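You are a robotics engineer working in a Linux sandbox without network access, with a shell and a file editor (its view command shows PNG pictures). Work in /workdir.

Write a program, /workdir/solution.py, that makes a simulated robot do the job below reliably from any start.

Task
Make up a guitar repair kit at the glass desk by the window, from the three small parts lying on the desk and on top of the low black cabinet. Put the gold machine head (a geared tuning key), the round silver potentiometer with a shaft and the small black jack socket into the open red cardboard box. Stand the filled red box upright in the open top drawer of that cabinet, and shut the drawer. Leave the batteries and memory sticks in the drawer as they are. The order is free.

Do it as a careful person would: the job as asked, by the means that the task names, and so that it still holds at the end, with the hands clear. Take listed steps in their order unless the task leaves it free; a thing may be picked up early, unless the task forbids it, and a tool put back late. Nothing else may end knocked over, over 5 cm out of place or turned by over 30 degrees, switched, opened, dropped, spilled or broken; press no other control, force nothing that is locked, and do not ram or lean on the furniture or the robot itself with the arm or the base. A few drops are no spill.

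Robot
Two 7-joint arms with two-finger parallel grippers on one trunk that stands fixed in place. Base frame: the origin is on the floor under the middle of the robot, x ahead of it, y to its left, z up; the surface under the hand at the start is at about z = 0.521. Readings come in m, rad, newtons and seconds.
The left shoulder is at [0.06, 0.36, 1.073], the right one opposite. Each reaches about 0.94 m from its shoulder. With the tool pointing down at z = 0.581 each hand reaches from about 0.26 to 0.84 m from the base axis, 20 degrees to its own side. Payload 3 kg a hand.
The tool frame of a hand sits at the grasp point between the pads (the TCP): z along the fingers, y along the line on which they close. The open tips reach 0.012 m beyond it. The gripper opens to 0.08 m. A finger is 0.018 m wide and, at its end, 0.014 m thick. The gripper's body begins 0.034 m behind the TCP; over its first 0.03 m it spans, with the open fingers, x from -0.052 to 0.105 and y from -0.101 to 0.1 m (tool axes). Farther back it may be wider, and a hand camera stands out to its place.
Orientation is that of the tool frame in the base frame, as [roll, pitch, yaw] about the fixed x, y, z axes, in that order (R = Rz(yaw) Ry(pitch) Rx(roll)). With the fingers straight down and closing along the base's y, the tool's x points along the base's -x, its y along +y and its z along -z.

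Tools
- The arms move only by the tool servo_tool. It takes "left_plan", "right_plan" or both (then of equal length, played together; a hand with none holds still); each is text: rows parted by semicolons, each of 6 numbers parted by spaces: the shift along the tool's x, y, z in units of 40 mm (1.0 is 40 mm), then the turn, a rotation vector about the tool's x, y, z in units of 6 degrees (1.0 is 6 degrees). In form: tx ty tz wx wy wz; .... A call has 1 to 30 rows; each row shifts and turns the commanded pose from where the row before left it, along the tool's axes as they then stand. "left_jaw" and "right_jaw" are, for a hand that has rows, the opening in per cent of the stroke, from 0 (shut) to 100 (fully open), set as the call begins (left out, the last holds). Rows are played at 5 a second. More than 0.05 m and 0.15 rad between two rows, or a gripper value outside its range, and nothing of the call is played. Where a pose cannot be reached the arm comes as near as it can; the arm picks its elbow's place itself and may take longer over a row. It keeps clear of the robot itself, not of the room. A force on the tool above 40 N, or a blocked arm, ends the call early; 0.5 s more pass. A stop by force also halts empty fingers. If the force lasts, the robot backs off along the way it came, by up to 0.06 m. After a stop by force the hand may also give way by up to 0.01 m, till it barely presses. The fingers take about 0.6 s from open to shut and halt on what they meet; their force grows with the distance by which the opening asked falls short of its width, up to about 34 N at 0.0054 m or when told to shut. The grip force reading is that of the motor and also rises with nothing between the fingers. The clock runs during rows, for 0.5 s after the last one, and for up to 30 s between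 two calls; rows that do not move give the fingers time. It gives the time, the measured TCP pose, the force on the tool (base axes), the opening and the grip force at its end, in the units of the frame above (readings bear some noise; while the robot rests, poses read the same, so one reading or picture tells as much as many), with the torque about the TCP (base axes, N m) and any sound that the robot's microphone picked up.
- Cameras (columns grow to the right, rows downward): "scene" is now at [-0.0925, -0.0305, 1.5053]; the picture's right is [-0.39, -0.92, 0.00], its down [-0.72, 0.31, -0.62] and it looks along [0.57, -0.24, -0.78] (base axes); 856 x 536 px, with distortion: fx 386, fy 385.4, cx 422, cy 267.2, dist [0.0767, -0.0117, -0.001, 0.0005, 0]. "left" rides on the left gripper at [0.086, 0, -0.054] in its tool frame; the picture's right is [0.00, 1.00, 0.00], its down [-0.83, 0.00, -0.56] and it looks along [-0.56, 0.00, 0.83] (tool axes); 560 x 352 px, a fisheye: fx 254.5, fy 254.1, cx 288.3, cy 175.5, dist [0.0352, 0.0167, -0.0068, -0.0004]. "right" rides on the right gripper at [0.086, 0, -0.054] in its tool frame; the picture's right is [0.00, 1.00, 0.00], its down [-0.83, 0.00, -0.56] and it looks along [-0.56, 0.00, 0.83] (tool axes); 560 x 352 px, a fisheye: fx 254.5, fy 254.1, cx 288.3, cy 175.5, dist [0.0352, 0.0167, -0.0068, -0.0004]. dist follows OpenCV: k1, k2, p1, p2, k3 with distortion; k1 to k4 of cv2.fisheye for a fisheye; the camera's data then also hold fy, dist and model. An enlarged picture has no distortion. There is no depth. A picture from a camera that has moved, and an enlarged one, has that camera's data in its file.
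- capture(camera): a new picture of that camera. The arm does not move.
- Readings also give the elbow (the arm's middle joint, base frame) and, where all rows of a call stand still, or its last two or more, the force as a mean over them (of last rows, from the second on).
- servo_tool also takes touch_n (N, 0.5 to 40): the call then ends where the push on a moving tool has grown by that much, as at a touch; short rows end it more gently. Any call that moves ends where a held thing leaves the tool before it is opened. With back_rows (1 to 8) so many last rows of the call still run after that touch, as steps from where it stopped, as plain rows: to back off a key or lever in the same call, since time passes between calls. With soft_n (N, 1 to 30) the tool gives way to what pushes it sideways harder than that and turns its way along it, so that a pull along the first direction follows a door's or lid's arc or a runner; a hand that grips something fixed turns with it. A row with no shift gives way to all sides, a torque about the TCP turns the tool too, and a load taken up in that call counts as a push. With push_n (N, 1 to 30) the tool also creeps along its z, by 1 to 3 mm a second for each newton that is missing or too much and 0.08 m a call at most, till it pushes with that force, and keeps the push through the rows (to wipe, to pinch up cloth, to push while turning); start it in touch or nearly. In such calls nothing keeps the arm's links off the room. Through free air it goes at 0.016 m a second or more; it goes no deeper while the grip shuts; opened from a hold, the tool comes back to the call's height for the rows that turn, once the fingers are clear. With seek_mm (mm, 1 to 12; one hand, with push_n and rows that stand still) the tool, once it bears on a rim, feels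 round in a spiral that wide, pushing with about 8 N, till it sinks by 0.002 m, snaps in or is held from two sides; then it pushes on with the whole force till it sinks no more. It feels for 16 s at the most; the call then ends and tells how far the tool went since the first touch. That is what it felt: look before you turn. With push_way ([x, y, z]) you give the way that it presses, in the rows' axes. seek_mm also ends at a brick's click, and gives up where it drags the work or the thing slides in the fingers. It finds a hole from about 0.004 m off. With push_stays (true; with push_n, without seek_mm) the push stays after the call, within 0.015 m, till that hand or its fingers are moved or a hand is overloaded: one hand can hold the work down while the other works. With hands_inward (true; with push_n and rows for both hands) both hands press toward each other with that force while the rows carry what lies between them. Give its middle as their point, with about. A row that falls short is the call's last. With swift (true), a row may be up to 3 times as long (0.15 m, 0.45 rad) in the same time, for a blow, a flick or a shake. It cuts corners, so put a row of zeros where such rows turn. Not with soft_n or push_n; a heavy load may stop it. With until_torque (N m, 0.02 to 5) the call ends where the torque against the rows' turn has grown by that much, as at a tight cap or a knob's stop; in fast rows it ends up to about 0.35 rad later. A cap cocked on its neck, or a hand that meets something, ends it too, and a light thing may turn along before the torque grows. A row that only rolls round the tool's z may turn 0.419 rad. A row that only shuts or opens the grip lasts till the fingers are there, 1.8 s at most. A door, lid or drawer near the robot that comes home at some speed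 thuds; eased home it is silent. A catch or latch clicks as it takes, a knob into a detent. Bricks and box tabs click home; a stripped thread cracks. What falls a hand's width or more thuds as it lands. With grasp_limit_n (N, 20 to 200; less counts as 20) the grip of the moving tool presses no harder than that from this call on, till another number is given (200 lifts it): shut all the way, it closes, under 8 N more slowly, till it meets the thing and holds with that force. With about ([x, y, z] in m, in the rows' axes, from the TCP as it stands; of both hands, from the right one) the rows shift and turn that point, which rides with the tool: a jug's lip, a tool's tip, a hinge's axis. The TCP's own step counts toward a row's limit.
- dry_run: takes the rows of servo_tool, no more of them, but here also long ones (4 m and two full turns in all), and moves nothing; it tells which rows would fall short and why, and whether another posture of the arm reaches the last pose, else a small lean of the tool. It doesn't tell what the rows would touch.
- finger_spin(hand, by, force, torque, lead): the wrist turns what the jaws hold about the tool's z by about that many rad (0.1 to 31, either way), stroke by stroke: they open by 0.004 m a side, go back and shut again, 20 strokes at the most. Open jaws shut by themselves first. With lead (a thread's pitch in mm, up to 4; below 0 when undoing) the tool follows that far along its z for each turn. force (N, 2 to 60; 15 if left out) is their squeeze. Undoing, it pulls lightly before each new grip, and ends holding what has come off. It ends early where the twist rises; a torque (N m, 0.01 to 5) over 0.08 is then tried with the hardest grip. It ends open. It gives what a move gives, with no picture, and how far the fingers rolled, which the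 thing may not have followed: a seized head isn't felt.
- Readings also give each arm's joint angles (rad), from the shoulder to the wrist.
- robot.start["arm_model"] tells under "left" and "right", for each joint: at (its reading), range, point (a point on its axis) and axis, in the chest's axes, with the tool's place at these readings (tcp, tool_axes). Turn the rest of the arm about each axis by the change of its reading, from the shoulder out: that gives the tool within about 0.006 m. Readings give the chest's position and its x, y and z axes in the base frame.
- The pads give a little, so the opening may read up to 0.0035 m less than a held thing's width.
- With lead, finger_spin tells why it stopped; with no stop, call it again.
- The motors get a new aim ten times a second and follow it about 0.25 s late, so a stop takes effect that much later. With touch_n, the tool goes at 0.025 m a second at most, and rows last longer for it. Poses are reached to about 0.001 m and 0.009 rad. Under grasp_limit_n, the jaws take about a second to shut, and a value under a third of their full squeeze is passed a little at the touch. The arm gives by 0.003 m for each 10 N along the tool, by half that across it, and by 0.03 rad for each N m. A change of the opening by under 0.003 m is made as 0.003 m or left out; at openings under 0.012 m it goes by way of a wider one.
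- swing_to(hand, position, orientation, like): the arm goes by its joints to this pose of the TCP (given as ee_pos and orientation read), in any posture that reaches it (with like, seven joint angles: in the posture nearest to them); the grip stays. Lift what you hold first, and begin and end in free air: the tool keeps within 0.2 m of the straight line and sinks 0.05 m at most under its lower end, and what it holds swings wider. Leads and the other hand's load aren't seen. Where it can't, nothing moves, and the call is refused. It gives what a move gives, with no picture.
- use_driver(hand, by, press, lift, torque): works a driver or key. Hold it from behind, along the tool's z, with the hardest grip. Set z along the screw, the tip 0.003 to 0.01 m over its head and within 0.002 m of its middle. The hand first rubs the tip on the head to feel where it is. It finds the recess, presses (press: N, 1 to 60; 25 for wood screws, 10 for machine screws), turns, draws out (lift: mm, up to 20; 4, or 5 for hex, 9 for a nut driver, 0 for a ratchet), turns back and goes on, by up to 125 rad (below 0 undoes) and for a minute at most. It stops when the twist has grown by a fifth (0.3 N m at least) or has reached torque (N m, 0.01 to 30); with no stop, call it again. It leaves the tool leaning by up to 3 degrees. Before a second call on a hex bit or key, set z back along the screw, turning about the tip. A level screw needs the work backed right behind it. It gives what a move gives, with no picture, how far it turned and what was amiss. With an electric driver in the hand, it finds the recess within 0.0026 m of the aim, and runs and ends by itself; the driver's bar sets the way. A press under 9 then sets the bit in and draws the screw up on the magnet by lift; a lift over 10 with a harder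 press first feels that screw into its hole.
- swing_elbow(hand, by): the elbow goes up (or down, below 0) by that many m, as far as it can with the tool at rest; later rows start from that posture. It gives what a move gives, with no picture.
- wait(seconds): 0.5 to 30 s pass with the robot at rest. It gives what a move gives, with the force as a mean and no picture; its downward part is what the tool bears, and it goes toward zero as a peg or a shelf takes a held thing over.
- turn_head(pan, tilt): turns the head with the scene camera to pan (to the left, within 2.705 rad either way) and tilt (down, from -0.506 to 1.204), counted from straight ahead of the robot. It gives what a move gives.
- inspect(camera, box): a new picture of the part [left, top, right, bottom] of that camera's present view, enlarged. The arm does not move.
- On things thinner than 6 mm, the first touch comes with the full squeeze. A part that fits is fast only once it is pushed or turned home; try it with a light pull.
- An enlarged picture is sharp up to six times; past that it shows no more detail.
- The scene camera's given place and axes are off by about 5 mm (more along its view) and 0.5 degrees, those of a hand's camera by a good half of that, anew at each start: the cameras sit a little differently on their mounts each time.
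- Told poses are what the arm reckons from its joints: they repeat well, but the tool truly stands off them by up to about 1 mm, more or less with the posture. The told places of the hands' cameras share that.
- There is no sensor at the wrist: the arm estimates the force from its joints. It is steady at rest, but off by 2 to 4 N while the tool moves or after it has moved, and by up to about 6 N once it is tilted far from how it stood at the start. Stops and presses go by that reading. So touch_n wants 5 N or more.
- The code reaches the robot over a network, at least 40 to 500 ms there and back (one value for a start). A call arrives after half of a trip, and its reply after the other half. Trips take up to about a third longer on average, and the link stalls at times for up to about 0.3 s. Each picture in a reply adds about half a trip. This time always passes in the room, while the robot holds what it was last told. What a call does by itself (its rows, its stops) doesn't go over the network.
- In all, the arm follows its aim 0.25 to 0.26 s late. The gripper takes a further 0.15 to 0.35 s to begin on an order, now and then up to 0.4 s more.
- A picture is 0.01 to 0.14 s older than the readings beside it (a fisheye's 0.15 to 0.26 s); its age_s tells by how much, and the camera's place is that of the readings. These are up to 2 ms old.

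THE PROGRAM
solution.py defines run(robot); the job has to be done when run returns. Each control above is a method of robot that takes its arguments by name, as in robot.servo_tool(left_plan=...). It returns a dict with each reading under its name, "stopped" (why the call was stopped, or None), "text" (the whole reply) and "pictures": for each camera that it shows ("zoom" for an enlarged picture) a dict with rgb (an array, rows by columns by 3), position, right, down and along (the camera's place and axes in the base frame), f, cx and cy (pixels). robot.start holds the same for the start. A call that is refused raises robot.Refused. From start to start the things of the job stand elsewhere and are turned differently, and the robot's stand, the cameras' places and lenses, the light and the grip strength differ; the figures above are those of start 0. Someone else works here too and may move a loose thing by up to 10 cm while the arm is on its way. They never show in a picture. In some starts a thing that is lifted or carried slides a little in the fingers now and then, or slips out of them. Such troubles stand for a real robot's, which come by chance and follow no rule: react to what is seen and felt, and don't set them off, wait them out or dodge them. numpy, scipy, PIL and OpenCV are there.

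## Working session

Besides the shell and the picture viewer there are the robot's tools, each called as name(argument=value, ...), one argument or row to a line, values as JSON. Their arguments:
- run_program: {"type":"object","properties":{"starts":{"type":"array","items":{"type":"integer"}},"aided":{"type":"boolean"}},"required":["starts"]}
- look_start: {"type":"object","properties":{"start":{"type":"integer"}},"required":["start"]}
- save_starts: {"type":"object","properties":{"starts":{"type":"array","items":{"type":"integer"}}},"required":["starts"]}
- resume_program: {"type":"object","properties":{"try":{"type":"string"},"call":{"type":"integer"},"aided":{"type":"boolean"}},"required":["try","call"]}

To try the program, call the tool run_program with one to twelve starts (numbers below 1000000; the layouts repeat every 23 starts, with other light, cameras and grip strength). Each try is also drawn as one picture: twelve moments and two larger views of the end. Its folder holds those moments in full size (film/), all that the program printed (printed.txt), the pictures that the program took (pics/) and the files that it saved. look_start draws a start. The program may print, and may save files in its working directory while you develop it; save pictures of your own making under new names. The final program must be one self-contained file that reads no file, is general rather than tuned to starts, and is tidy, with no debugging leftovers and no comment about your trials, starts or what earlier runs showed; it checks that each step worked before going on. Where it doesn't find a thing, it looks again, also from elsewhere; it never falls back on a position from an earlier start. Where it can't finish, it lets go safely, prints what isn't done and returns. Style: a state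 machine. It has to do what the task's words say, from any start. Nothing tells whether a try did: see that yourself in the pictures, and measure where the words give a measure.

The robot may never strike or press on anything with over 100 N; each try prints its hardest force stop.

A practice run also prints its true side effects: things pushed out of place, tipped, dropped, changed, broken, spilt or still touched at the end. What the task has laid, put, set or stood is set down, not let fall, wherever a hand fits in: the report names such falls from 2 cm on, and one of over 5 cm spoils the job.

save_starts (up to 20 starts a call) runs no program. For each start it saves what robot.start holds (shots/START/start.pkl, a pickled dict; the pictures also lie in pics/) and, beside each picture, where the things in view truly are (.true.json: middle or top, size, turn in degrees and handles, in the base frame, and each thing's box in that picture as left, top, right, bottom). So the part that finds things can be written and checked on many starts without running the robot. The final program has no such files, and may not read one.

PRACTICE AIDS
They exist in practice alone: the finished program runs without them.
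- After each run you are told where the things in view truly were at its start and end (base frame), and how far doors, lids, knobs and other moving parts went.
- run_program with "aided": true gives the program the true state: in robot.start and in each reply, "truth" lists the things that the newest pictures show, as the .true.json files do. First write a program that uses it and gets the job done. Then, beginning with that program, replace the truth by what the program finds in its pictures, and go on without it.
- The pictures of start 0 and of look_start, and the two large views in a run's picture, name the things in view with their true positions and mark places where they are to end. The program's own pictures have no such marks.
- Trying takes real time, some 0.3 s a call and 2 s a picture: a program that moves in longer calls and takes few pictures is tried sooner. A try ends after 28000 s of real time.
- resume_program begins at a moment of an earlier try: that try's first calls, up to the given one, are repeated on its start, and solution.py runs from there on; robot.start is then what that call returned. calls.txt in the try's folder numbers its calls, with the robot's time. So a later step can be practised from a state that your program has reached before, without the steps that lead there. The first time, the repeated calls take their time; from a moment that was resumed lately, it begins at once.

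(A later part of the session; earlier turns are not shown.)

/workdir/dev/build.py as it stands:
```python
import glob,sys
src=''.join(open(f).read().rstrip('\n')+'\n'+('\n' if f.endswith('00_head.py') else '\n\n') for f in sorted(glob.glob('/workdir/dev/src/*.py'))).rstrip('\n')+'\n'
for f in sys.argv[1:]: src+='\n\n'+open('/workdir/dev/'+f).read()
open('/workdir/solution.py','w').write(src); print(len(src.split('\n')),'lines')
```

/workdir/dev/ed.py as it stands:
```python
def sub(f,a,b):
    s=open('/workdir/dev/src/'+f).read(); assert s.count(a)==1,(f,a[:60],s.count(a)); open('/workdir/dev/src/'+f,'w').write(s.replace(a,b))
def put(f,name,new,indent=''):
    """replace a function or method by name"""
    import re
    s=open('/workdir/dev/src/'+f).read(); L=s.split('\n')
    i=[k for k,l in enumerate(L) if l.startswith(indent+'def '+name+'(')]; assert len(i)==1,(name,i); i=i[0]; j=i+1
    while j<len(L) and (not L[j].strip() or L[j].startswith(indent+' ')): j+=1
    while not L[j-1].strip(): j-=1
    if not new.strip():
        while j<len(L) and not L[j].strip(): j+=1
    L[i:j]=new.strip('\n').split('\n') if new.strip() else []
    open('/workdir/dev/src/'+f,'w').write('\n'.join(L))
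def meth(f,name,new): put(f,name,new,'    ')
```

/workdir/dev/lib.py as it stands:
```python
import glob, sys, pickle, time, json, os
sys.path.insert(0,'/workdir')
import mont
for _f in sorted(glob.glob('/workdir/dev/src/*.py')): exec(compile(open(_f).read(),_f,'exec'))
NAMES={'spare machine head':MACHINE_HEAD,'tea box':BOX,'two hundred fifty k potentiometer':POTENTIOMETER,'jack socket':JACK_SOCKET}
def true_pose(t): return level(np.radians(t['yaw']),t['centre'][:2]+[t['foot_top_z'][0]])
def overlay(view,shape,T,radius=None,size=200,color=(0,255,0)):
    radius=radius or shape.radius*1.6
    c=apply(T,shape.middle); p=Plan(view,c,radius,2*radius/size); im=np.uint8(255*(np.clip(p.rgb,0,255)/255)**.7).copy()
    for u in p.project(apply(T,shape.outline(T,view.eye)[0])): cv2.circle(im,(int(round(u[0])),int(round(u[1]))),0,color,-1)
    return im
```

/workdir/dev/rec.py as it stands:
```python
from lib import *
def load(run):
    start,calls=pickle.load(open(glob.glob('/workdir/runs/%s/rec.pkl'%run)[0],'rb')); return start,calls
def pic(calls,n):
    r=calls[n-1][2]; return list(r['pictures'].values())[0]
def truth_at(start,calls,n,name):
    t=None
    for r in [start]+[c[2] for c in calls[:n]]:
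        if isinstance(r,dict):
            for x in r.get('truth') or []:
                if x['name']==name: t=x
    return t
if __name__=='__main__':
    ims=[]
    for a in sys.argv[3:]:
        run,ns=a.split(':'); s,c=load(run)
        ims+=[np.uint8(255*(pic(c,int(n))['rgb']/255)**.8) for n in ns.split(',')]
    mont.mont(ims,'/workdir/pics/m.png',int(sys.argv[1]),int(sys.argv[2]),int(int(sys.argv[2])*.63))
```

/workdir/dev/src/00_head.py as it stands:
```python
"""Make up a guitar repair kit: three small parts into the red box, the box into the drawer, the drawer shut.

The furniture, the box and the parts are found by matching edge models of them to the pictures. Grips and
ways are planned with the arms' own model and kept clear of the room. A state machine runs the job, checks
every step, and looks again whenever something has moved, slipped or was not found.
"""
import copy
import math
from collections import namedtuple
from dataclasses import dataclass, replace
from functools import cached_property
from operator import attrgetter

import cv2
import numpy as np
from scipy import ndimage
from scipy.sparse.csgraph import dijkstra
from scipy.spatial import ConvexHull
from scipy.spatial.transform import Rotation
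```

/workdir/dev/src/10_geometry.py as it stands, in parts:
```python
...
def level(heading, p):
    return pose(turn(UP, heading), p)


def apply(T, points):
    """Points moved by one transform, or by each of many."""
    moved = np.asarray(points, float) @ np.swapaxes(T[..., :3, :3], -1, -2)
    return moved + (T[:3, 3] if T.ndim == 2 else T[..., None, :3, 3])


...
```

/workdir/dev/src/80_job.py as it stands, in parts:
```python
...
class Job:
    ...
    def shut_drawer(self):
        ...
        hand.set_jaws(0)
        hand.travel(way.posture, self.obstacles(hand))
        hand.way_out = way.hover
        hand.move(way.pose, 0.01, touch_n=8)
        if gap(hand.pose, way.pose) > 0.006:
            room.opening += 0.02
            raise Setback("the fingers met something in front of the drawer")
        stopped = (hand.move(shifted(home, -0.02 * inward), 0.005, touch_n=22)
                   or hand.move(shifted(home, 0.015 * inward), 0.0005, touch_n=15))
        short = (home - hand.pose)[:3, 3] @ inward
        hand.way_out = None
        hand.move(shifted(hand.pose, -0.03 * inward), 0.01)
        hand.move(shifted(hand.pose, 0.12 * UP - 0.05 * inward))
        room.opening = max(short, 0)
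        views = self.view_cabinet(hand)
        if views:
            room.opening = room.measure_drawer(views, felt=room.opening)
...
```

run_program(
  starts=[46,47,48,49,50,51,52,53,54,55,56,57],
  aided=true,
)

```text
start 46: the program ran to its end; ended at 272 s after 148 calls; force stops 0; side effects: none; picture: runs/017_start46/film.png
truly, at the start (base frame, m): spare machine head middle [0.767, -0.546, 0.708], turned 86.0 degrees; tea box middle [0.699, -0.05, 0.789], turned -157.0 degrees; two hundred fifty k potentiometer middle [0.62, 0.28, 0.765], turned 68.0 degrees; jack socket middle [0.756, 0.09, 0.758], turned -72.0 degrees; vcab top [0.579, -0.488, 0.521], turned -90.0 degrees; vase cabinet top drawer middle [0.52, -0.488, 0.563], slid to 0.3 (shut 0.0, open 0.328)
truly, at the end (base frame, m): spare machine head middle [0.817, -0.489, 0.565], turned 69.0 degrees; tea box middle [0.812, -0.489, 0.56], turned -180.0 degrees; vase cabinet top drawer middle [0.82, -0.488, 0.563], slid to -0.0 (shut 0.0, open 0.328)
truly, parts that move: vase cabinet top drawer slides from 0 (shut) to 328 (open) mm: 300 at the start, -0 to 300 on the way, -0 at the end; desk lamp arm turns from -25 (shut) to 20 (open) degrees: -0 at the start, -0 to -0 on the way, -0 at the end; desk lamp switch turns from -7 (shut) to 7 (open) degrees: 7 at the start, 7 to 7 on the way, 7 at the end; inner tower top drawer slides from 0 (shut) to 296 (open) mm: 0 at the start, 0 to 0 on the way, 0 at the end; outer tower top drawer slides from 0 (shut) to 296 (open) mm: 0 at the start, 0 to 0 on the way, 0 at the end; printer power button slides from 0 (shut) to 2 (open) mm: -0 at the start, -0 to -0 on the way, -0 at the end; vase cabinet middle drawer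 slides from 0 (shut) to 328 (open) mm: 0 at the start, 0 to 0 on the way, 0 at the end; vase cabinet lock turns from 0 (shut) to 90 (open) degrees: -0 at the start, -0 to -0 on the way, 0 at the end
put_part: the machine head slipped from the fingers
The kit is in the drawer and the drawer is shut.

start 47: the program ran to its end; ended at 341 s after 181 calls; force stops 0; side effects: none; picture: runs/017_start47/film.png
truly, at the start (base frame, m): spare machine head middle [0.772, -0.51, 0.708], turned -148.0 degrees; tea box middle [0.748, 0.092, 0.789], turned -52.0 degrees; two hundred fifty k potentiometer middle [0.706, 0.266, 0.765], turned 41.0 degrees; jack socket middle [0.666, 0.321, 0.758], turned 126.0 degrees; vcab top [0.579, -0.388, 0.521], turned -90.0 degrees; vase cabinet top drawer middle [0.52, -0.388, 0.563], slid to 0.3 (shut 0.0, open 0.328); desk lamp arm middle [0.913, 0.139, 1.136], turned to -0.0 degrees (shut -25.0, open 20.0); printer power button middle [0.697, -0.78, 1.055], slid to -0.0 (shut 0.0, open 0.002); desk lamp switch middle [0.871, 0.014, 0.791], turned to 7.0 degrees (shut -7.0, open 7.0)
truly, at the end (base frame, m): spare machine head middle [0.815, -0.367, 0.544], turned -108.0 degrees; tea box middle [0.822, -0.387, 0.56], turned -180.0 degrees; vase cabinet top drawer middle [0.82, -0.388, 0.563], slid to -0.0 (shut 0.0, open 0.328); printer power button middle [0.697, -0.78, 1.055], slid to -0.0 (shut 0.0, open 0.002); computer mouse middle [0.305, 0.775, 0.675], turned 20.0 degrees
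truly, parts that move: vase cabinet top drawer slides from 0 (shut) to 328 (open) mm: 300 at the start, -0 to 300 on the way, -0 at the end; desk lamp arm turns from -25 (shut) to 20 (open) degrees: -0 at the start, -0 to -0 on the way, -0 at the end; printer power button slides from 0 (shut) to 2 (open) mm: -0 at the start, -0 to -0 on the way, -0 at the end; desk lamp switch turns from -7 (shut) to 7 (open) degrees: 7 at the start, 7 to 7 on the way, 7 at the end; inner tower top drawer slides from 0 (shut) to 296 (open) mm: 0 at the start, 0 to 0 on the way, 0 at the end; outer tower top drawer slides from 0 (shut) to 296 (open) mm: 0 at the start, 0 to 0 on the way, 0 at the end; printer paper cassette slides from 0 (shut) to 268 (open) mm: 0 at the start, 0 to 0 on the way, 0 at the end; laminator heat knob turns from 0 (shut) to 270 (open) degrees: 0 at the start, 0 to 0 on the way, 0 at the end
The kit is in the drawer and the drawer is shut.

start 48: the program ran to its end; ended at 306 s after 156 calls; force stops 0; side effects: none; picture: runs/017_start48/film.png
truly, at the start (base frame, m): spare machine head middle [0.878, -0.257, 0.708], turned -10.0 degrees; tea box middle [0.836, 0.089, 0.789], turned -50.0 degrees; two hundred fifty k potentiometer middle [0.879, 0.366, 0.765], turned 67.0 degrees; jack socket middle [0.849, 0.262, 0.758], turned 162.0 degrees; vcab top [0.729, -0.338, 0.521], turned -90.0 degrees; vase cabinet top drawer middle [0.67, -0.338, 0.563], slid to 0.3 (shut 0.0, open 0.328)
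truly, at the end (base frame, m): spare machine head middle [0.946, -0.346, 0.558], turned -90.0 degrees; tea box middle [0.962, -0.345, 0.56], turned -179.0 degrees; vase cabinet top drawer middle [0.97, -0.338, 0.563], slid to -0.0 (shut 0.0, open 0.328)
truly, parts that move: vase cabinet top drawer slides from 0 (shut) to 328 (open) mm: 300 at the start, -0 to 300 on the way, -0 at the end; desk lamp arm turns from -25 (shut) to 20 (open) degrees: -0 at the start, -0 to -0 on the way, -0 at the end; desk lamp switch turns from -7 (shut) to 7 (open) degrees: 7 at the start, 7 to 7 on the way, 7 at the end; outer tower top drawer slides from 0 (shut) to 296 (open) mm: 0 at the start, 0 to 0 on the way, 0 at the end; inner tower top drawer slides from 0 (shut) to 296 (open) mm: 0 at the start, 0 to 0 on the way, 0 at the end; vase cabinet lock turns from 0 (shut) to 90 (open) degrees: -0 at the start, -0 to -0 on the way, 0 at the end; vase cabinet middle drawer slides from 0 (shut) to 328 (open) mm: 0 at the start, 0 to 0 on the way, 0 at the end
The kit is in the drawer and the drawer is shut.

start 49: the program ran to its end; ended at 377 s after 187 calls; force stops 0; side effects: none; picture: runs/017_start49/film.png
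truly, at the start (base frame, m): spare machine head middle [0.794, -0.431, 0.708], turned 180.0 degrees; tea box middle [0.71, -0.109, 0.789], turned -107.0 degrees; two hundred fifty k potentiometer middle [0.578, 0.347, 0.765], turned 89.0 degrees; jack socket middle [0.835, 0.331, 0.758], turned 144.0 degrees; vcab top [0.579, -0.438, 0.521], turned -90.0 degrees; vase cabinet top drawer middle [0.52, -0.438, 0.563], slid to 0.3 (shut 0.0, open 0.328); desk lamp arm middle [0.913, 0.089, 1.136], turned to -0.0 degrees (shut -25.0, open 20.0)
truly, at the end (base frame, m): spare machine head middle [0.817, -0.465, 0.544], turned 76.0 degrees; tea box middle [0.818, -0.443, 0.56], turned 180.0 degrees; vase cabinet top drawer middle [0.82, -0.438, 0.563], slid to -0.0 (shut 0.0, open 0.328); printer power button middle [0.697, -0.83, 1.055], slid to -0.0 (shut 0.0, open 0.002)
truly, parts that move: vase cabinet top drawer slides from 0 (shut) to 328 (open) mm: 300 at the start, -0 to 300 on the way, -0 at the end; desk lamp arm turns from -25 (shut) to 20 (open) degrees: -0 at the start, -0 to -0 on the way, -0 at the end; printer power button slides from 0 (shut) to 2 (open) mm: -0 at the start, -0 to -0 on the way, -0 at the end; desk lamp switch turns from -7 (shut) to 7 (open) degrees: 7 at the start, 7 to 7 on the way, 7 at the end; outer tower top drawer slides from 0 (shut) to 296 (open) mm: 0 at the start, 0 to 0 on the way, 0 at the end; inner tower top drawer slides from 0 (shut) to 296 (open) mm: 0 at the start, 0 to 0 on the way, 0 at the end; vase cabinet middle drawer slides from 0 (shut) to 328 (open) mm: 0 at the start, 0 to 0 on the way, 0 at the end; vase cabinet lock turns from 0 (shut) to 90 (open) degrees: 0 at the start, 0 to 0 on the way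, 0 at the end
pick_part: the fingers missed the potentiometer
The kit is in the drawer and the drawer is shut.

start 50: the program ran to its end; ended at 281 s after 135 calls; force stops 0; side effects: none; picture: runs/017_start50/film.png
truly, at the start (base frame, m): spare machine head middle [0.779, -0.347, 0.708], turned -7.0 degrees; tea box middle [0.59, 0.207, 0.789], turned 155.0 degrees; two hundred fifty k potentiometer middle [0.774, 0.143, 0.765], turned 85.0 degrees; jack socket middle [0.697, 0.289, 0.758], turned -39.0 degrees; vcab top [0.579, -0.388, 0.521], turned -90.0 degrees; vase cabinet top drawer middle [0.52, -0.388, 0.563], slid to 0.3 (shut 0.0, open 0.328); desk lamp arm middle [0.913, 0.139, 1.136], turned to -0.0 degrees (shut -25.0, open 20.0); desk lamp switch middle [0.871, 0.014, 0.791], turned to 7.0 degrees (shut -7.0, open 7.0); desk lamp middle [0.913, 0.014, 0.933], turned 0.0 degrees
truly, at the end (base frame, m): spare machine head middle [0.816, -0.387, 0.554], turned 76.0 degrees; tea box middle [0.813, -0.386, 0.56], turned -180.0 degrees; vase cabinet top drawer middle [0.82, -0.388, 0.563], slid to -0.0 (shut 0.0, open 0.328); printer power button middle [0.697, -0.78, 1.055], slid to -0.0 (shut 0.0, open 0.002)
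truly, parts that move: vase cabinet top drawer slides from 0 (shut) to 328 (open) mm: 300 at the start, -0 to 300 on the way, -0 at the end; desk lamp arm turns from -25 (shut) to 20 (open) degrees: -0 at the start, -0 to -0 on the way, -0 at the end; desk lamp switch turns from -7 (shut) to 7 (open) degrees: 7 at the start, 7 to 7 on the way, 7 at the end; printer power button slides from 0 (shut) to 2 (open) mm: -0 at the start, -0 to -0 on the way, -0 at the end; inner tower top drawer slides from 0 (shut) to 296 (open) mm: 0 at the start, 0 to 0 on the way, 0 at the end; outer tower top drawer slides from 0 (shut) to 296 (open) mm: 0 at the start, 0 to 0 on the way, 0 at the end; vase cabinet middle drawer slides from 0 (shut) to 328 (open) mm: 0 at the start, 0 to 0 on the way, 0 at the end; vase cabinet lock turns from 0 (shut) to 90 (open) degrees: -0 at the start, -0 to -0 on the way, 0 at the end
The kit is in the drawer and the drawer is shut.

start 51: the program ran to its end; ended at 272 s after 138 calls; force stops 0; side effects: none; picture: runs/017_start51/film.png
truly, at the start (base frame, m): spare machine head middle [0.896, -0.646, 0.708], turned 130.0 degrees; tea box middle [0.565, -0.045, 0.789], turned 91.0 degrees; two hundred fifty k potentiometer middle [0.712, 0.16, 0.765], turned 123.0 degrees; jack socket middle [0.837, 0.12, 0.758], turned -78.0 degrees; vcab top [0.579, -0.488, 0.521], turned -90.0 degrees; vase cabinet top drawer middle [0.52, -0.488, 0.563], slid to 0.3 (shut 0.0, open 0.328); desk lamp arm middle [0.913, 0.039, 1.136], turned to -0.0 degrees (shut -25.0, open 20.0); desk lamp switch middle [0.871, -0.086, 0.791], turned to 7.0 degrees (shut -7.0, open 7.0)
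truly, at the end (base frame, m): spare machine head middle [0.825, -0.497, 0.561], turned 107.0 degrees; tea box middle [0.814, -0.492, 0.56], turned 0.0 degrees; vase cabinet top drawer middle [0.82, -0.488, 0.563], slid to -0.0 (shut 0.0, open 0.328)
truly, parts that move: vase cabinet top drawer slides from 0 (shut) to 328 (open) mm: 300 at the start, -0 to 300 on the way, -0 at the end; desk lamp arm turns from -25 (shut) to 20 (open) degrees: -0 at the start, -0 to -0 on the way, -0 at the end; desk lamp switch turns from -7 (shut) to 7 (open) degrees: 7 at the start, 7 to 7 on the way, 7 at the end; inner tower top drawer slides from 0 (shut) to 296 (open) mm: 0 at the start, 0 to 0 on the way, 0 at the end; outer tower top drawer slides from 0 (shut) to 296 (open) mm: 0 at the start, 0 to 0 on the way, 0 at the end; printer power button slides from 0 (shut) to 2 (open) mm: -0 at the start, -0 to -0 on the way, -0 at the end; vase cabinet middle drawer slides from 0 (shut) to 328 (open) mm: 0 at the start, 0 to 0 on the way, 0 at the end; printer paper cassette slides from 0 (shut) to 268 (open) mm: 0 at the start, 0 to 0 on the way, 0 at the end
The kit is in the drawer and the drawer is shut.

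start 52: the program ran to its end; ended at 268 s after 138 calls; force stops 0; side effects: none; picture: runs/017_start52/film.png
truly, at the start (base frame, m): spare machine head middle [0.834, -0.634, 0.708], turned 160.0 degrees; tea box middle [0.626, -0.192, 0.789], turned 127.0 degrees; two hundred fifty k potentiometer middle [0.555, 0.22, 0.765], turned -64.0 degrees; jack socket middle [0.772, 0.086, 0.758], turned -166.0 degrees; vcab top [0.579, -0.538, 0.521], turned -90.0 degrees; vase cabinet top drawer middle [0.52, -0.538, 0.563], slid to 0.3 (shut 0.0, open 0.328); desk lamp arm middle [0.913, -0.011, 1.136], turned to -0.0 degrees (shut -25.0, open 20.0)
truly, at the end (base frame, m): spare machine head middle [0.812, -0.532, 0.554], turned -93.0 degrees; tea box middle [0.813, -0.534, 0.56], turned -180.0 degrees; vase cabinet top drawer middle [0.82, -0.538, 0.563], slid to -0.0 (shut 0.0, open 0.328)
truly, parts that move: vase cabinet top drawer slides from 0 (shut) to 328 (open) mm: 300 at the start, -0 to 300 on the way, -0 at the end; desk lamp arm turns from -25 (shut) to 20 (open) degrees: -0 at the start, -0 to -0 on the way, -0 at the end; desk lamp switch turns from -7 (shut) to 7 (open) degrees: 7 at the start, 7 to 7 on the way, 7 at the end; inner tower top drawer slides from 0 (shut) to 296 (open) mm: 0 at the start, 0 to 0 on the way, 0 at the end; outer tower top drawer slides from 0 (shut) to 296 (open) mm: 0 at the start, 0 to 0 on the way, 0 at the end; printer power button slides from 0 (shut) to 2 (open) mm: -0 at the start, -0 to -0 on the way, -0 at the end; printer paper cassette slides from 0 (shut) to 268 (open) mm: 0 at the start, 0 to 0 on the way, 0 at the end; vase cabinet middle drawer slides from 0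 (shut) to 328 (open) mm: 0 at the start, 0 to 0 on the way, 0 at the end
The kit is in the drawer and the drawer is shut.

start 53: the program ran to its end; ended at 236 s after 122 calls; force stops 0; side effects: none; picture: runs/017_start53/film.png
truly, at the start (base frame, m): spare machine head middle [0.908, -0.389, 0.708], turned 136.0 degrees; tea box middle [0.698, 0.117, 0.789], turned -47.0 degrees; two hundred fifty k potentiometer middle [0.771, 0.319, 0.765], turned 57.0 degrees; jack socket middle [0.7, 0.269, 0.758], turned -153.0 degrees; vcab top [0.679, -0.388, 0.521], turned -90.0 degrees; vase cabinet top drawer middle [0.62, -0.388, 0.563], slid to 0.3 (shut 0.0, open 0.328); desk lamp arm middle [1.013, 0.139, 1.136], turned to -0.0 degrees (shut -25.0, open 20.0)
truly, at the end (base frame, m): spare machine head middle [0.914, -0.399, 0.564], turned 105.0 degrees; tea box middle [0.915, -0.389, 0.56], turned 1.0 degrees; vase cabinet top drawer middle [0.92, -0.388, 0.563], slid to 0.0 (shut 0.0, open 0.328)
truly, parts that move: vase cabinet top drawer slides from 0 (shut) to 328 (open) mm: 300 at the start, -0 to 300 on the way, 0 at the end; desk lamp arm turns from -25 (shut) to 20 (open) degrees: -0 at the start, -0 to -0 on the way, -0 at the end; printer power button slides from 0 (shut) to 2 (open) mm: -0 at the start, -0 to -0 on the way, -0 at the end; desk lamp switch turns from -7 (shut) to 7 (open) degrees: 7 at the start, 7 to 7 on the way, 7 at the end; inner tower top drawer slides from 0 (shut) to 296 (open) mm: 0 at the start, 0 to 0 on the way, 0 at the end; outer tower top drawer slides from 0 (shut) to 296 (open) mm: 0 at the start, 0 to 0 on the way, 0 at the end; vase cabinet lock turns from 0 (shut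) to 90 (open) degrees: -0 at the start, -0 to -0 on the way, 0 at the end; vase cabinet middle drawer slides from 0 (shut) to 328 (open) mm: 0 at the start, 0 to 0 on the way, 0 at the end
The kit is in the drawer and the drawer is shut.

start 54: the program ran to its end; ended at 339 s after 157 calls; force stops 0; side effects: none; picture: runs/017_start54/film.png
truly, at the start (base frame, m): spare machine head middle [0.918, -0.311, 0.708], turned 13.0 degrees; tea box middle [0.819, 0.026, 0.789], turned -174.0 degrees; two hundred fifty k potentiometer middle [0.787, 0.197, 0.765], turned -44.0 degrees; jack socket middle [0.949, 0.284, 0.758], turned -156.0 degrees; vcab top [0.679, -0.388, 0.521], turned -90.0 degrees; vase cabinet top drawer middle [0.62, -0.388, 0.563], slid to 0.3 (shut 0.0, open 0.328); desk lamp arm middle [1.013, 0.139, 1.136], turned to -0.0 degrees (shut -25.0, open 20.0)
truly, at the end (base frame, m): spare machine head middle [0.899, -0.377, 0.542], turned -105.0 degrees; tea box middle [0.909, -0.391, 0.56], turned 0.0 degrees; vase cabinet top drawer middle [0.92, -0.388, 0.563], slid to -0.0 (shut 0.0, open 0.328)
truly, parts that move: vase cabinet top drawer slides from 0 (shut) to 328 (open) mm: 300 at the start, -0 to 300 on the way, -0 at the end; desk lamp arm turns from -25 (shut) to 20 (open) degrees: -0 at the start, -0 to -0 on the way, -0 at the end; printer power button slides from 0 (shut) to 2 (open) mm: -0 at the start, -0 to -0 on the way, -0 at the end; desk lamp switch turns from -7 (shut) to 7 (open) degrees: 7 at the start, 7 to 7 on the way, 7 at the end; outer tower top drawer slides from 0 (shut) to 296 (open) mm: 0 at the start, 0 to 0 on the way, 0 at the end; inner tower top drawer slides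 from 0 (shut) to 296 (open) mm: 0 at the start, 0 to 0 on the way, 0 at the end; vase cabinet lock turns from 0 (shut) to 90 (open) degrees: -0 at the start, -0 to -0 on the way, 0 at the end; vase cabinet middle drawer slides from 0 (shut) to 328 (open) mm: 0 at the start, 0 to 0 on the way, 0 at the end
The kit is in the drawer and the drawer is shut.

start 55: the program ran to its end; ended at 333 s after 182 calls; force stops 0; side effects: none; picture: runs/017_start55/film.png
truly, at the start (base frame, m): spare machine head middle [0.899, -0.235, 0.708], turned 154.0 degrees; tea box middle [0.736, 0.182, 0.789], turned -140.0 degrees; two hundred fifty k potentiometer middle [0.62, 0.257, 0.765], turned -162.0 degrees; jack socket middle [0.854, 0.29, 0.758], turned -75.0 degrees; vcab top [0.579, -0.388, 0.521], turned -90.0 degrees; vase cabinet top drawer middle [0.52, -0.388, 0.563], slid to 0.3 (shut 0.0, open 0.328); desk lamp arm middle [0.913, 0.139, 1.136], turned to -0.0 degrees (shut -25.0, open 20.0)
truly, at the end (base frame, m): spare machine head middle [0.845, -0.392, 0.545], turned 84.0 degrees; tea box middle [0.826, -0.392, 0.56], turned 0.0 degrees; vase cabinet top drawer middle [0.82, -0.388, 0.563], slid to -0.0 (shut 0.0, open 0.328); printer power button middle [0.697, -0.78, 1.055], slid to -0.0 (shut 0.0, open 0.002)
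truly, parts that move: vase cabinet top drawer slides from 0 (shut) to 328 (open) mm: 300 at the start, -0 to 300 on the way, -0 at the end; desk lamp arm turns from -25 (shut) to 20 (open) degrees: -0 at the start, -0 to -0 on the way, -0 at the end; printer power button slides from 0 (shut) to 2 (open) mm: -0 at the start, -0 to -0 on the way, -0 at the end; desk lamp switch turns from -7 (shut) to 7 (open) degrees: 7 at the start, 7 to 7 on the way, 7 at the end; outer tower top drawer slides from 0 (shut) to 296 (open) mm: 0 at the start, 0 to 0 on the way, 0 at the end; inner tower top drawer slides from 0 (shut) to 296 (open) mm: 0 at the start, 0 to 0 on the way, 0 at the end; vase cabinet middle drawer slides from 0 (shut) to 328 (open) mm: 0 at the start, 0 to 0 on the way, 0 at the end; vase cabinet lock turns from 0 (shut) to 90 (open) degrees: 0 at the start, 0 to 0 on the way, 0 at the end
The kit is in the drawer and the drawer is shut.

start 56: the program ran to its end; ended at 259 s after 128 calls; force stops 0; side effects: none; picture: runs/017_start56/film.png
truly, at the start (base frame, m): spare machine head middle [0.847, -0.519, 0.708], turned -43.0 degrees; tea box middle [0.737, 0.014, 0.789], turned 50.0 degrees; two hundred fifty k potentiometer middle [0.667, 0.181, 0.765], turned -70.0 degrees; jack socket middle [0.812, 0.277, 0.758], turned 74.0 degrees; vcab top [0.579, -0.388, 0.521], turned -90.0 degrees; vase cabinet top drawer middle [0.52, -0.388, 0.563], slid to 0.3 (shut 0.0, open 0.328); desk lamp arm middle [0.913, 0.139, 1.136], turned to -0.0 degrees (shut -25.0, open 20.0); printer power button middle [0.697, -0.78, 1.055], slid to -0.0 (shut 0.0, open 0.002)
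truly, at the end (base frame, m): spare machine head middle [0.814, -0.409, 0.557], turned -46.0 degrees; tea box middle [0.812, -0.389, 0.56], turned 0.0 degrees; vase cabinet top drawer middle [0.82, -0.388, 0.563], slid to -0.0 (shut 0.0, open 0.328); printer power button middle [0.697, -0.78, 1.055], slid to -0.0 (shut 0.0, open 0.002); computer mouse middle [0.305, 0.775, 0.675], turned 20.0 degrees
truly, parts that move: vase cabinet top drawer slides from 0 (shut) to 328 (open) mm: 300 at the start, -0 to 300 on the way, -0 at the end; desk lamp arm turns from -25 (shut) to 20 (open) degrees: -0 at the start, -0 to -0 on the way, -0 at the end; printer power button slides from 0 (shut) to 2 (open) mm: -0 at the start, -0 to -0 on the way, -0 at the end; desk lamp switch turns from -7 (shut) to 7 (open) degrees: 7 at the start, 7 to 7 on the way, 7 at the end; inner tower top drawer slides from 0 (shut) to 296 (open) mm: 0 at the start, 0 to 0 on the way, 0 at the end; outer tower top drawer slides from 0 (shut) to 296 (open) mm: 0 at the start, 0 to 0 on the way, 0 at the end; laminator heat knob turns from 0 (shut) to 270 (open) degrees: 0 at the start, 0 to 0 on the way, 0 at the end; vase cabinet middle drawer slides from 0 (shut) to 328 (open) mm: 0 at the start, 0 to 0 on the way, 0 at the end
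The kit is in the drawer and the drawer is shut.

start 57: the program ran to its end; ended at 323 s after 157 calls; force stops 0; side effects: none; picture: runs/017_start57/film.png
truly, at the start (base frame, m): spare machine head middle [0.923, -0.496, 0.708], turned 20.0 degrees; tea box middle [0.82, 0.151, 0.789], turned 44.0 degrees; two hundred fifty k potentiometer middle [0.709, 0.346, 0.765], turned -24.0 degrees; jack socket middle [0.891, 0.271, 0.758], turned 87.0 degrees; vcab top [0.679, -0.388, 0.521], turned -90.0 degrees; vase cabinet top drawer middle [0.62, -0.388, 0.563], slid to 0.3 (shut 0.0, open 0.328)
truly, at the end (base frame, m): spare machine head middle [0.917, -0.394, 0.554], turned 84.0 degrees; tea box middle [0.916, -0.395, 0.56], turned 180.0 degrees; vase cabinet top drawer middle [0.92, -0.388, 0.563], slid to -0.0 (shut 0.0, open 0.328)
truly, parts that move: vase cabinet top drawer slides from 0 (shut) to 328 (open) mm: 300 at the start, -0 to 300 on the way, -0 at the end; printer power button slides from 0 (shut) to 2 (open) mm: -0 at the start, -0 to -0 on the way, -0 at the end; desk lamp arm turns from -25 (shut) to 20 (open) degrees: -0 at the start, -0 to -0 on the way, -0 at the end; desk lamp switch turns from -7 (shut) to 7 (open) degrees: 7 at the start, 7 to 7 on the way, 7 at the end; outer tower top drawer slides from 0 (shut) to 296 (open) mm: 0 at the start, 0 to 0 on the way, 0 at the end; inner tower top drawer slides from 0 (shut) to 296 (open) mm: 0 at the start, 0 to 0 on the way, 0 at the end; laminator heat knob turns from 0 (shut) to 270 (open) degrees: 0 at the start, 0 to 0 on the way, 0 at the end; vase cabinet middle drawer slides from 0 (shut) to 328 (open) mm: 0 at the start, 0 to 0 on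 the way, 0 at the end
The kit is in the drawer and the drawer is shut.
```

```bash
cd /workdir/dev; export OMP_NUM_THREADS=1 OPENBLAS_NUM_THREADS=1; cat > chk.py <<'E'
from rec import *
N=['jack socket','two hundred fifty k potentiometer','spare machine head']
for d in sorted(glob.glob('/workdir/runs/%s_*'%sys.argv[1])):
    s,c=load(os.path.basename(d)); rel={}; box=None
    for r in [s]+[k[2] for k in c]:
        if not isinstance(r,dict): continue
        T={t['name']:t for t in r.get('truth') or []}
        if 'tea box' in T:
            box=T['tea box']; B=np.linalg.inv(level(np.radians(box['yaw']),box['centre']))
            for n in N:
                if n in T: rel[n]=((apply(B,T[n]['centre'])+[0,0,.039])*1000).round().astype(int).tolist(),round(box['centre'][2],2)
    txt=open(d+'/dev.txt').read()
    print(os.path.basename(d),*[rel.get(n) for n in N],'tilt',box.get('tilt'),'thud'*('thud' in txt),'short'*txt.count('out of reach'),[l.split()[1]+'/'+l.split()[-1] for l in txt.split('\n') if l.startswith('    drawer')],txt.split()[-1])
E
python chk.py 017; grep -h SETBACK /workdir/runs/017_*/dev.txt
```

```text
017_start46 ([14, -2, 11], 0.56) ([-23, 1, 18], 0.56) ([-5, 0, 44], 0.56) tilt 0   ['0.298/0.28', '0.003/0.0'] t=324
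017_start47 ([-19, 2, 11], 0.56) ([26, 1, 18], 0.56) ([7, -20, 23], 0.56) tilt 0 thud  ['0.294/0.308', '0.001/0.004'] t=443
017_start48 ([11, 2, 11], 0.56) ([-17, -1, 18], 0.56) ([16, 1, 37], 0.56) tilt 0   ['0.31/0.298', '0/0.0'] t=370
017_start49 ([26, -6, 11], 0.56) ([-14, -1, 18], 0.56) ([1, 22, 23], 0.56) tilt 0   ['0.298/0.28', '0.002/0.0'] t=436
017_start50 ([-15, 2, 11], 0.56) ([28, 1, 18], 0.56) ([-3, 1, 33], 0.56) tilt 0 thud  ['0.302/0.302', '0.002/0.02'] t=335
017_start51 ([-16, 2, 11], 0.56) ([20, 0, 18], 0.56) ([11, -5, 40], 0.56) tilt 0   ['0.302/0.28200000000000003', '0.002/0.0'] t=315
017_start52 ([14, 1, 11], 0.56) ([-21, 2, 18], 0.56) ([1, -2, 33], 0.56) tilt 0   ['0.3/0.29', '0.001/0.018000000000000002'] t=308
017_start53 ([-18, -3, 11], 0.56) ([20, 1, 18], 0.56) ([-1, -10, 43], 0.56) tilt 0 thud  ['0.296/0.3', '0.0/0.0'] t=268
017_start54 ([-11, -6, 12], 0.56) ([25, 5, 18], 0.56) ([-10, 14, 21], 0.56) tilt 0 thud  ['0.302/0.306', '0/0.0'] t=406
017_start55 ([46, 3, 11], 0.56) ([-20, 0, 18], 0.56) ([19, 0, 24], 0.56) tilt 0   ['0.286/0.278', '0/0.002'] t=416
017_start56 ([-14, 0, 11], 0.56) ([21, 6, 18], 0.56) ([2, -20, 36], 0.56) tilt 0   ['0.302/0.28', '0.003/0.0'] t=295
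017_start57 ([-12, -5, 11], 0.56) ([27, 2, 18], 0.56) ([-1, -1, 33], 0.56) tilt 0 thud  ['0.298/0.28400000000000003', '0.005/0.0'] t=388
   SETBACK the machine head slipped from the fingers
   SETBACK the fingers missed the potentiometer
```

```bash
cd /workdir/dev; export OMP_NUM_THREADS=1 OPENBLAS_NUM_THREADS=1; cat > t37.py <<'E'
from rec import *
for run in sys.argv[1:]:
    s,c=load(run); snaps=pickle.load(open('/workdir/runs/'+run+'/snaps.pkl','rb'))
    n=[x[0] for x in snaps if x[1]=='shut_drawer'][0]; print(run)
    for i in range(n,len(c)):
        name,kw,r=c[i]
        if name=='servo_tool':
            h='left' if 'left_plan' in kw else 'right'
            print(i+1,len(kw[h+'_plan'].split(';')),kw.get('touch_n'),r['clock'],r[h+'_ee_pos'],r[h+'_contact_force'],[t['now'] for t in r.get('truth') or [] if t['name']=='vase cabinet top drawer'],(r['stopped'] or '')[:20],[l for l in r['text'].split('\n') if 'heard' in l])
E
python t37.py 017_start47 017_start48 017_start53
```

```text
017_start47
162 1 None 290.3 [0.636, -0.3506, 0.8649] [-0.4, -0.9, -1.2] [0.2998]  []
165 9 8 298.9 [0.3278, -0.2892, 0.6577] [-0.2, 0.3, 1.0] [0.2998]  []
166 21 22 303.8 [0.4326, -0.2877, 0.6582] [-2.2, 0.6, -0.9] [0.2216]  []
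167 20 22 308.6 [0.5322, -0.286, 0.6578] [-3.8, 0.0, -3.3] [0.1206]  []
168 20 22 313.3 [0.6322, -0.2844, 0.6585] [-3.2, 0.2, -0.2] [0.0192]  []
169 24 15 318.8 [0.6445, -0.2843, 0.6578] [-2.9, 0.7, 1.0] [0.007]  []
170 24 15 324.4 [0.6512, -0.2837, 0.6561] [-0.6, 0.8, -0.3] [-0.0] stopped in row 24 (r ['heard: thud']
171 3 None 325.7 [0.6218, -0.2843, 0.6553] [1.3, 0.4, -1.5] [-0.0]  []
172 7 None 327.8 [0.5711, -0.2852, 0.7753] [0.4, 1.0, -1.5] [-0.0]  []
173 1 None 329.5 [0.5711, -0.2853, 0.7751] [0.3, 0.9, -1.3] [-0.0]  []
017_start48
136 1 None 250.0 [0.6585, -0.3517, 0.6634] [-0.8, -1.2, 0.1] [0.2999]  []
139 10 8 259.1 [0.4601, -0.2467, 0.6566] [-2.1, -0.4, 1.8] [0.2999]  []
140 22 22 264.2 [0.5671, -0.2459, 0.6559] [-6.8, -1.5, -0.5] [0.2384]  []
141 22 22 269.4 [0.6764, -0.245, 0.6567] [-6.4, -2.0, 0.9] [0.1272]  []
142 21 22 274.3 [0.7802, -0.2441, 0.6563] [-5.4, -0.7, -0.6] [0.0223]  []
143 25 15 280.1 [0.7913, -0.2439, 0.6568] [-7.2, -1.7, 0.5] [0.0111]  []
144 24 15 285.6 [0.8024, -0.2436, 0.6576] [-6.0, -2.0, -0.5] [-0.0]  []
145 24 15 289.0 [0.8025, -0.2435, 0.6588] [-5.0, -2.1, 0.9] [-0.0] stopped in row 13 (r []
146 3 None 290.4 [0.773, -0.2434, 0.6575] [-0.5, -0.3, 1.6] [-0.0]  []
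147 7 None 292.5 [0.7224, -0.2435, 0.7775] [-1.1, -0.5, -0.2] [-0.0]  []
148 1 None 294.4 [0.7225, -0.2436, 0.7774] [-1.4, -0.2, 0.0] [-0.0]  []
017_start53
102 1 None 183.4 [0.6056, -0.3977, 0.663] [-2.3, 0.7, -4.2] [0.2998]  []
105 10 8 191.1 [0.4263, -0.2804, 0.6565] [-3.3, 2.6, -1.2] [0.2998]  []
106 21 22 195.9 [0.5285, -0.2802, 0.6564] [-5.7, -0.3, -4.6] [0.2269]  []
107 21 22 200.7 [0.6318, -0.2803, 0.6571] [-8.0, -0.7, -2.6] [0.1218]  []
108 20 22 205.3 [0.7312, -0.2803, 0.657] [-7.1, -0.4, -1.4] [0.0215]  []
109 25 15 211.0 [0.7427, -0.2804, 0.6572] [-6.3, -1.3, -3.8] [0.0099]  []
110 24 15 216.4 [0.7524, -0.2803, 0.6579] [-6.4, 0.8, -1.6] [0.0001]  ['heard: thud']
111 24 15 219.3 [0.7522, -0.2805, 0.6582] [-5.4, -0.6, -0.3] [-0.0] stopped in row 12 (r []
112 3 None 220.5 [0.7229, -0.2802, 0.6584] [-4.2, 1.7, -0.5] [0.0]  []
113 7 None 222.7 [0.672, -0.2799, 0.7778] [-3.2, 0.4, -3.1] [0.0]  []
114 1 None 224.3 [0.6722, -0.2799, 0.7778] [-3.2, 0.3, -3.3] [0.0]  []
```

```bash
cd /workdir/dev; python - <<'E'
from ed import *
sub('80_job.py','0.015 * inward), 0.0005, touch_n=15','0.015 * inward), 0.001, touch_n=15')
E
python build.py devtools.py
```

```text
1789 lines
```

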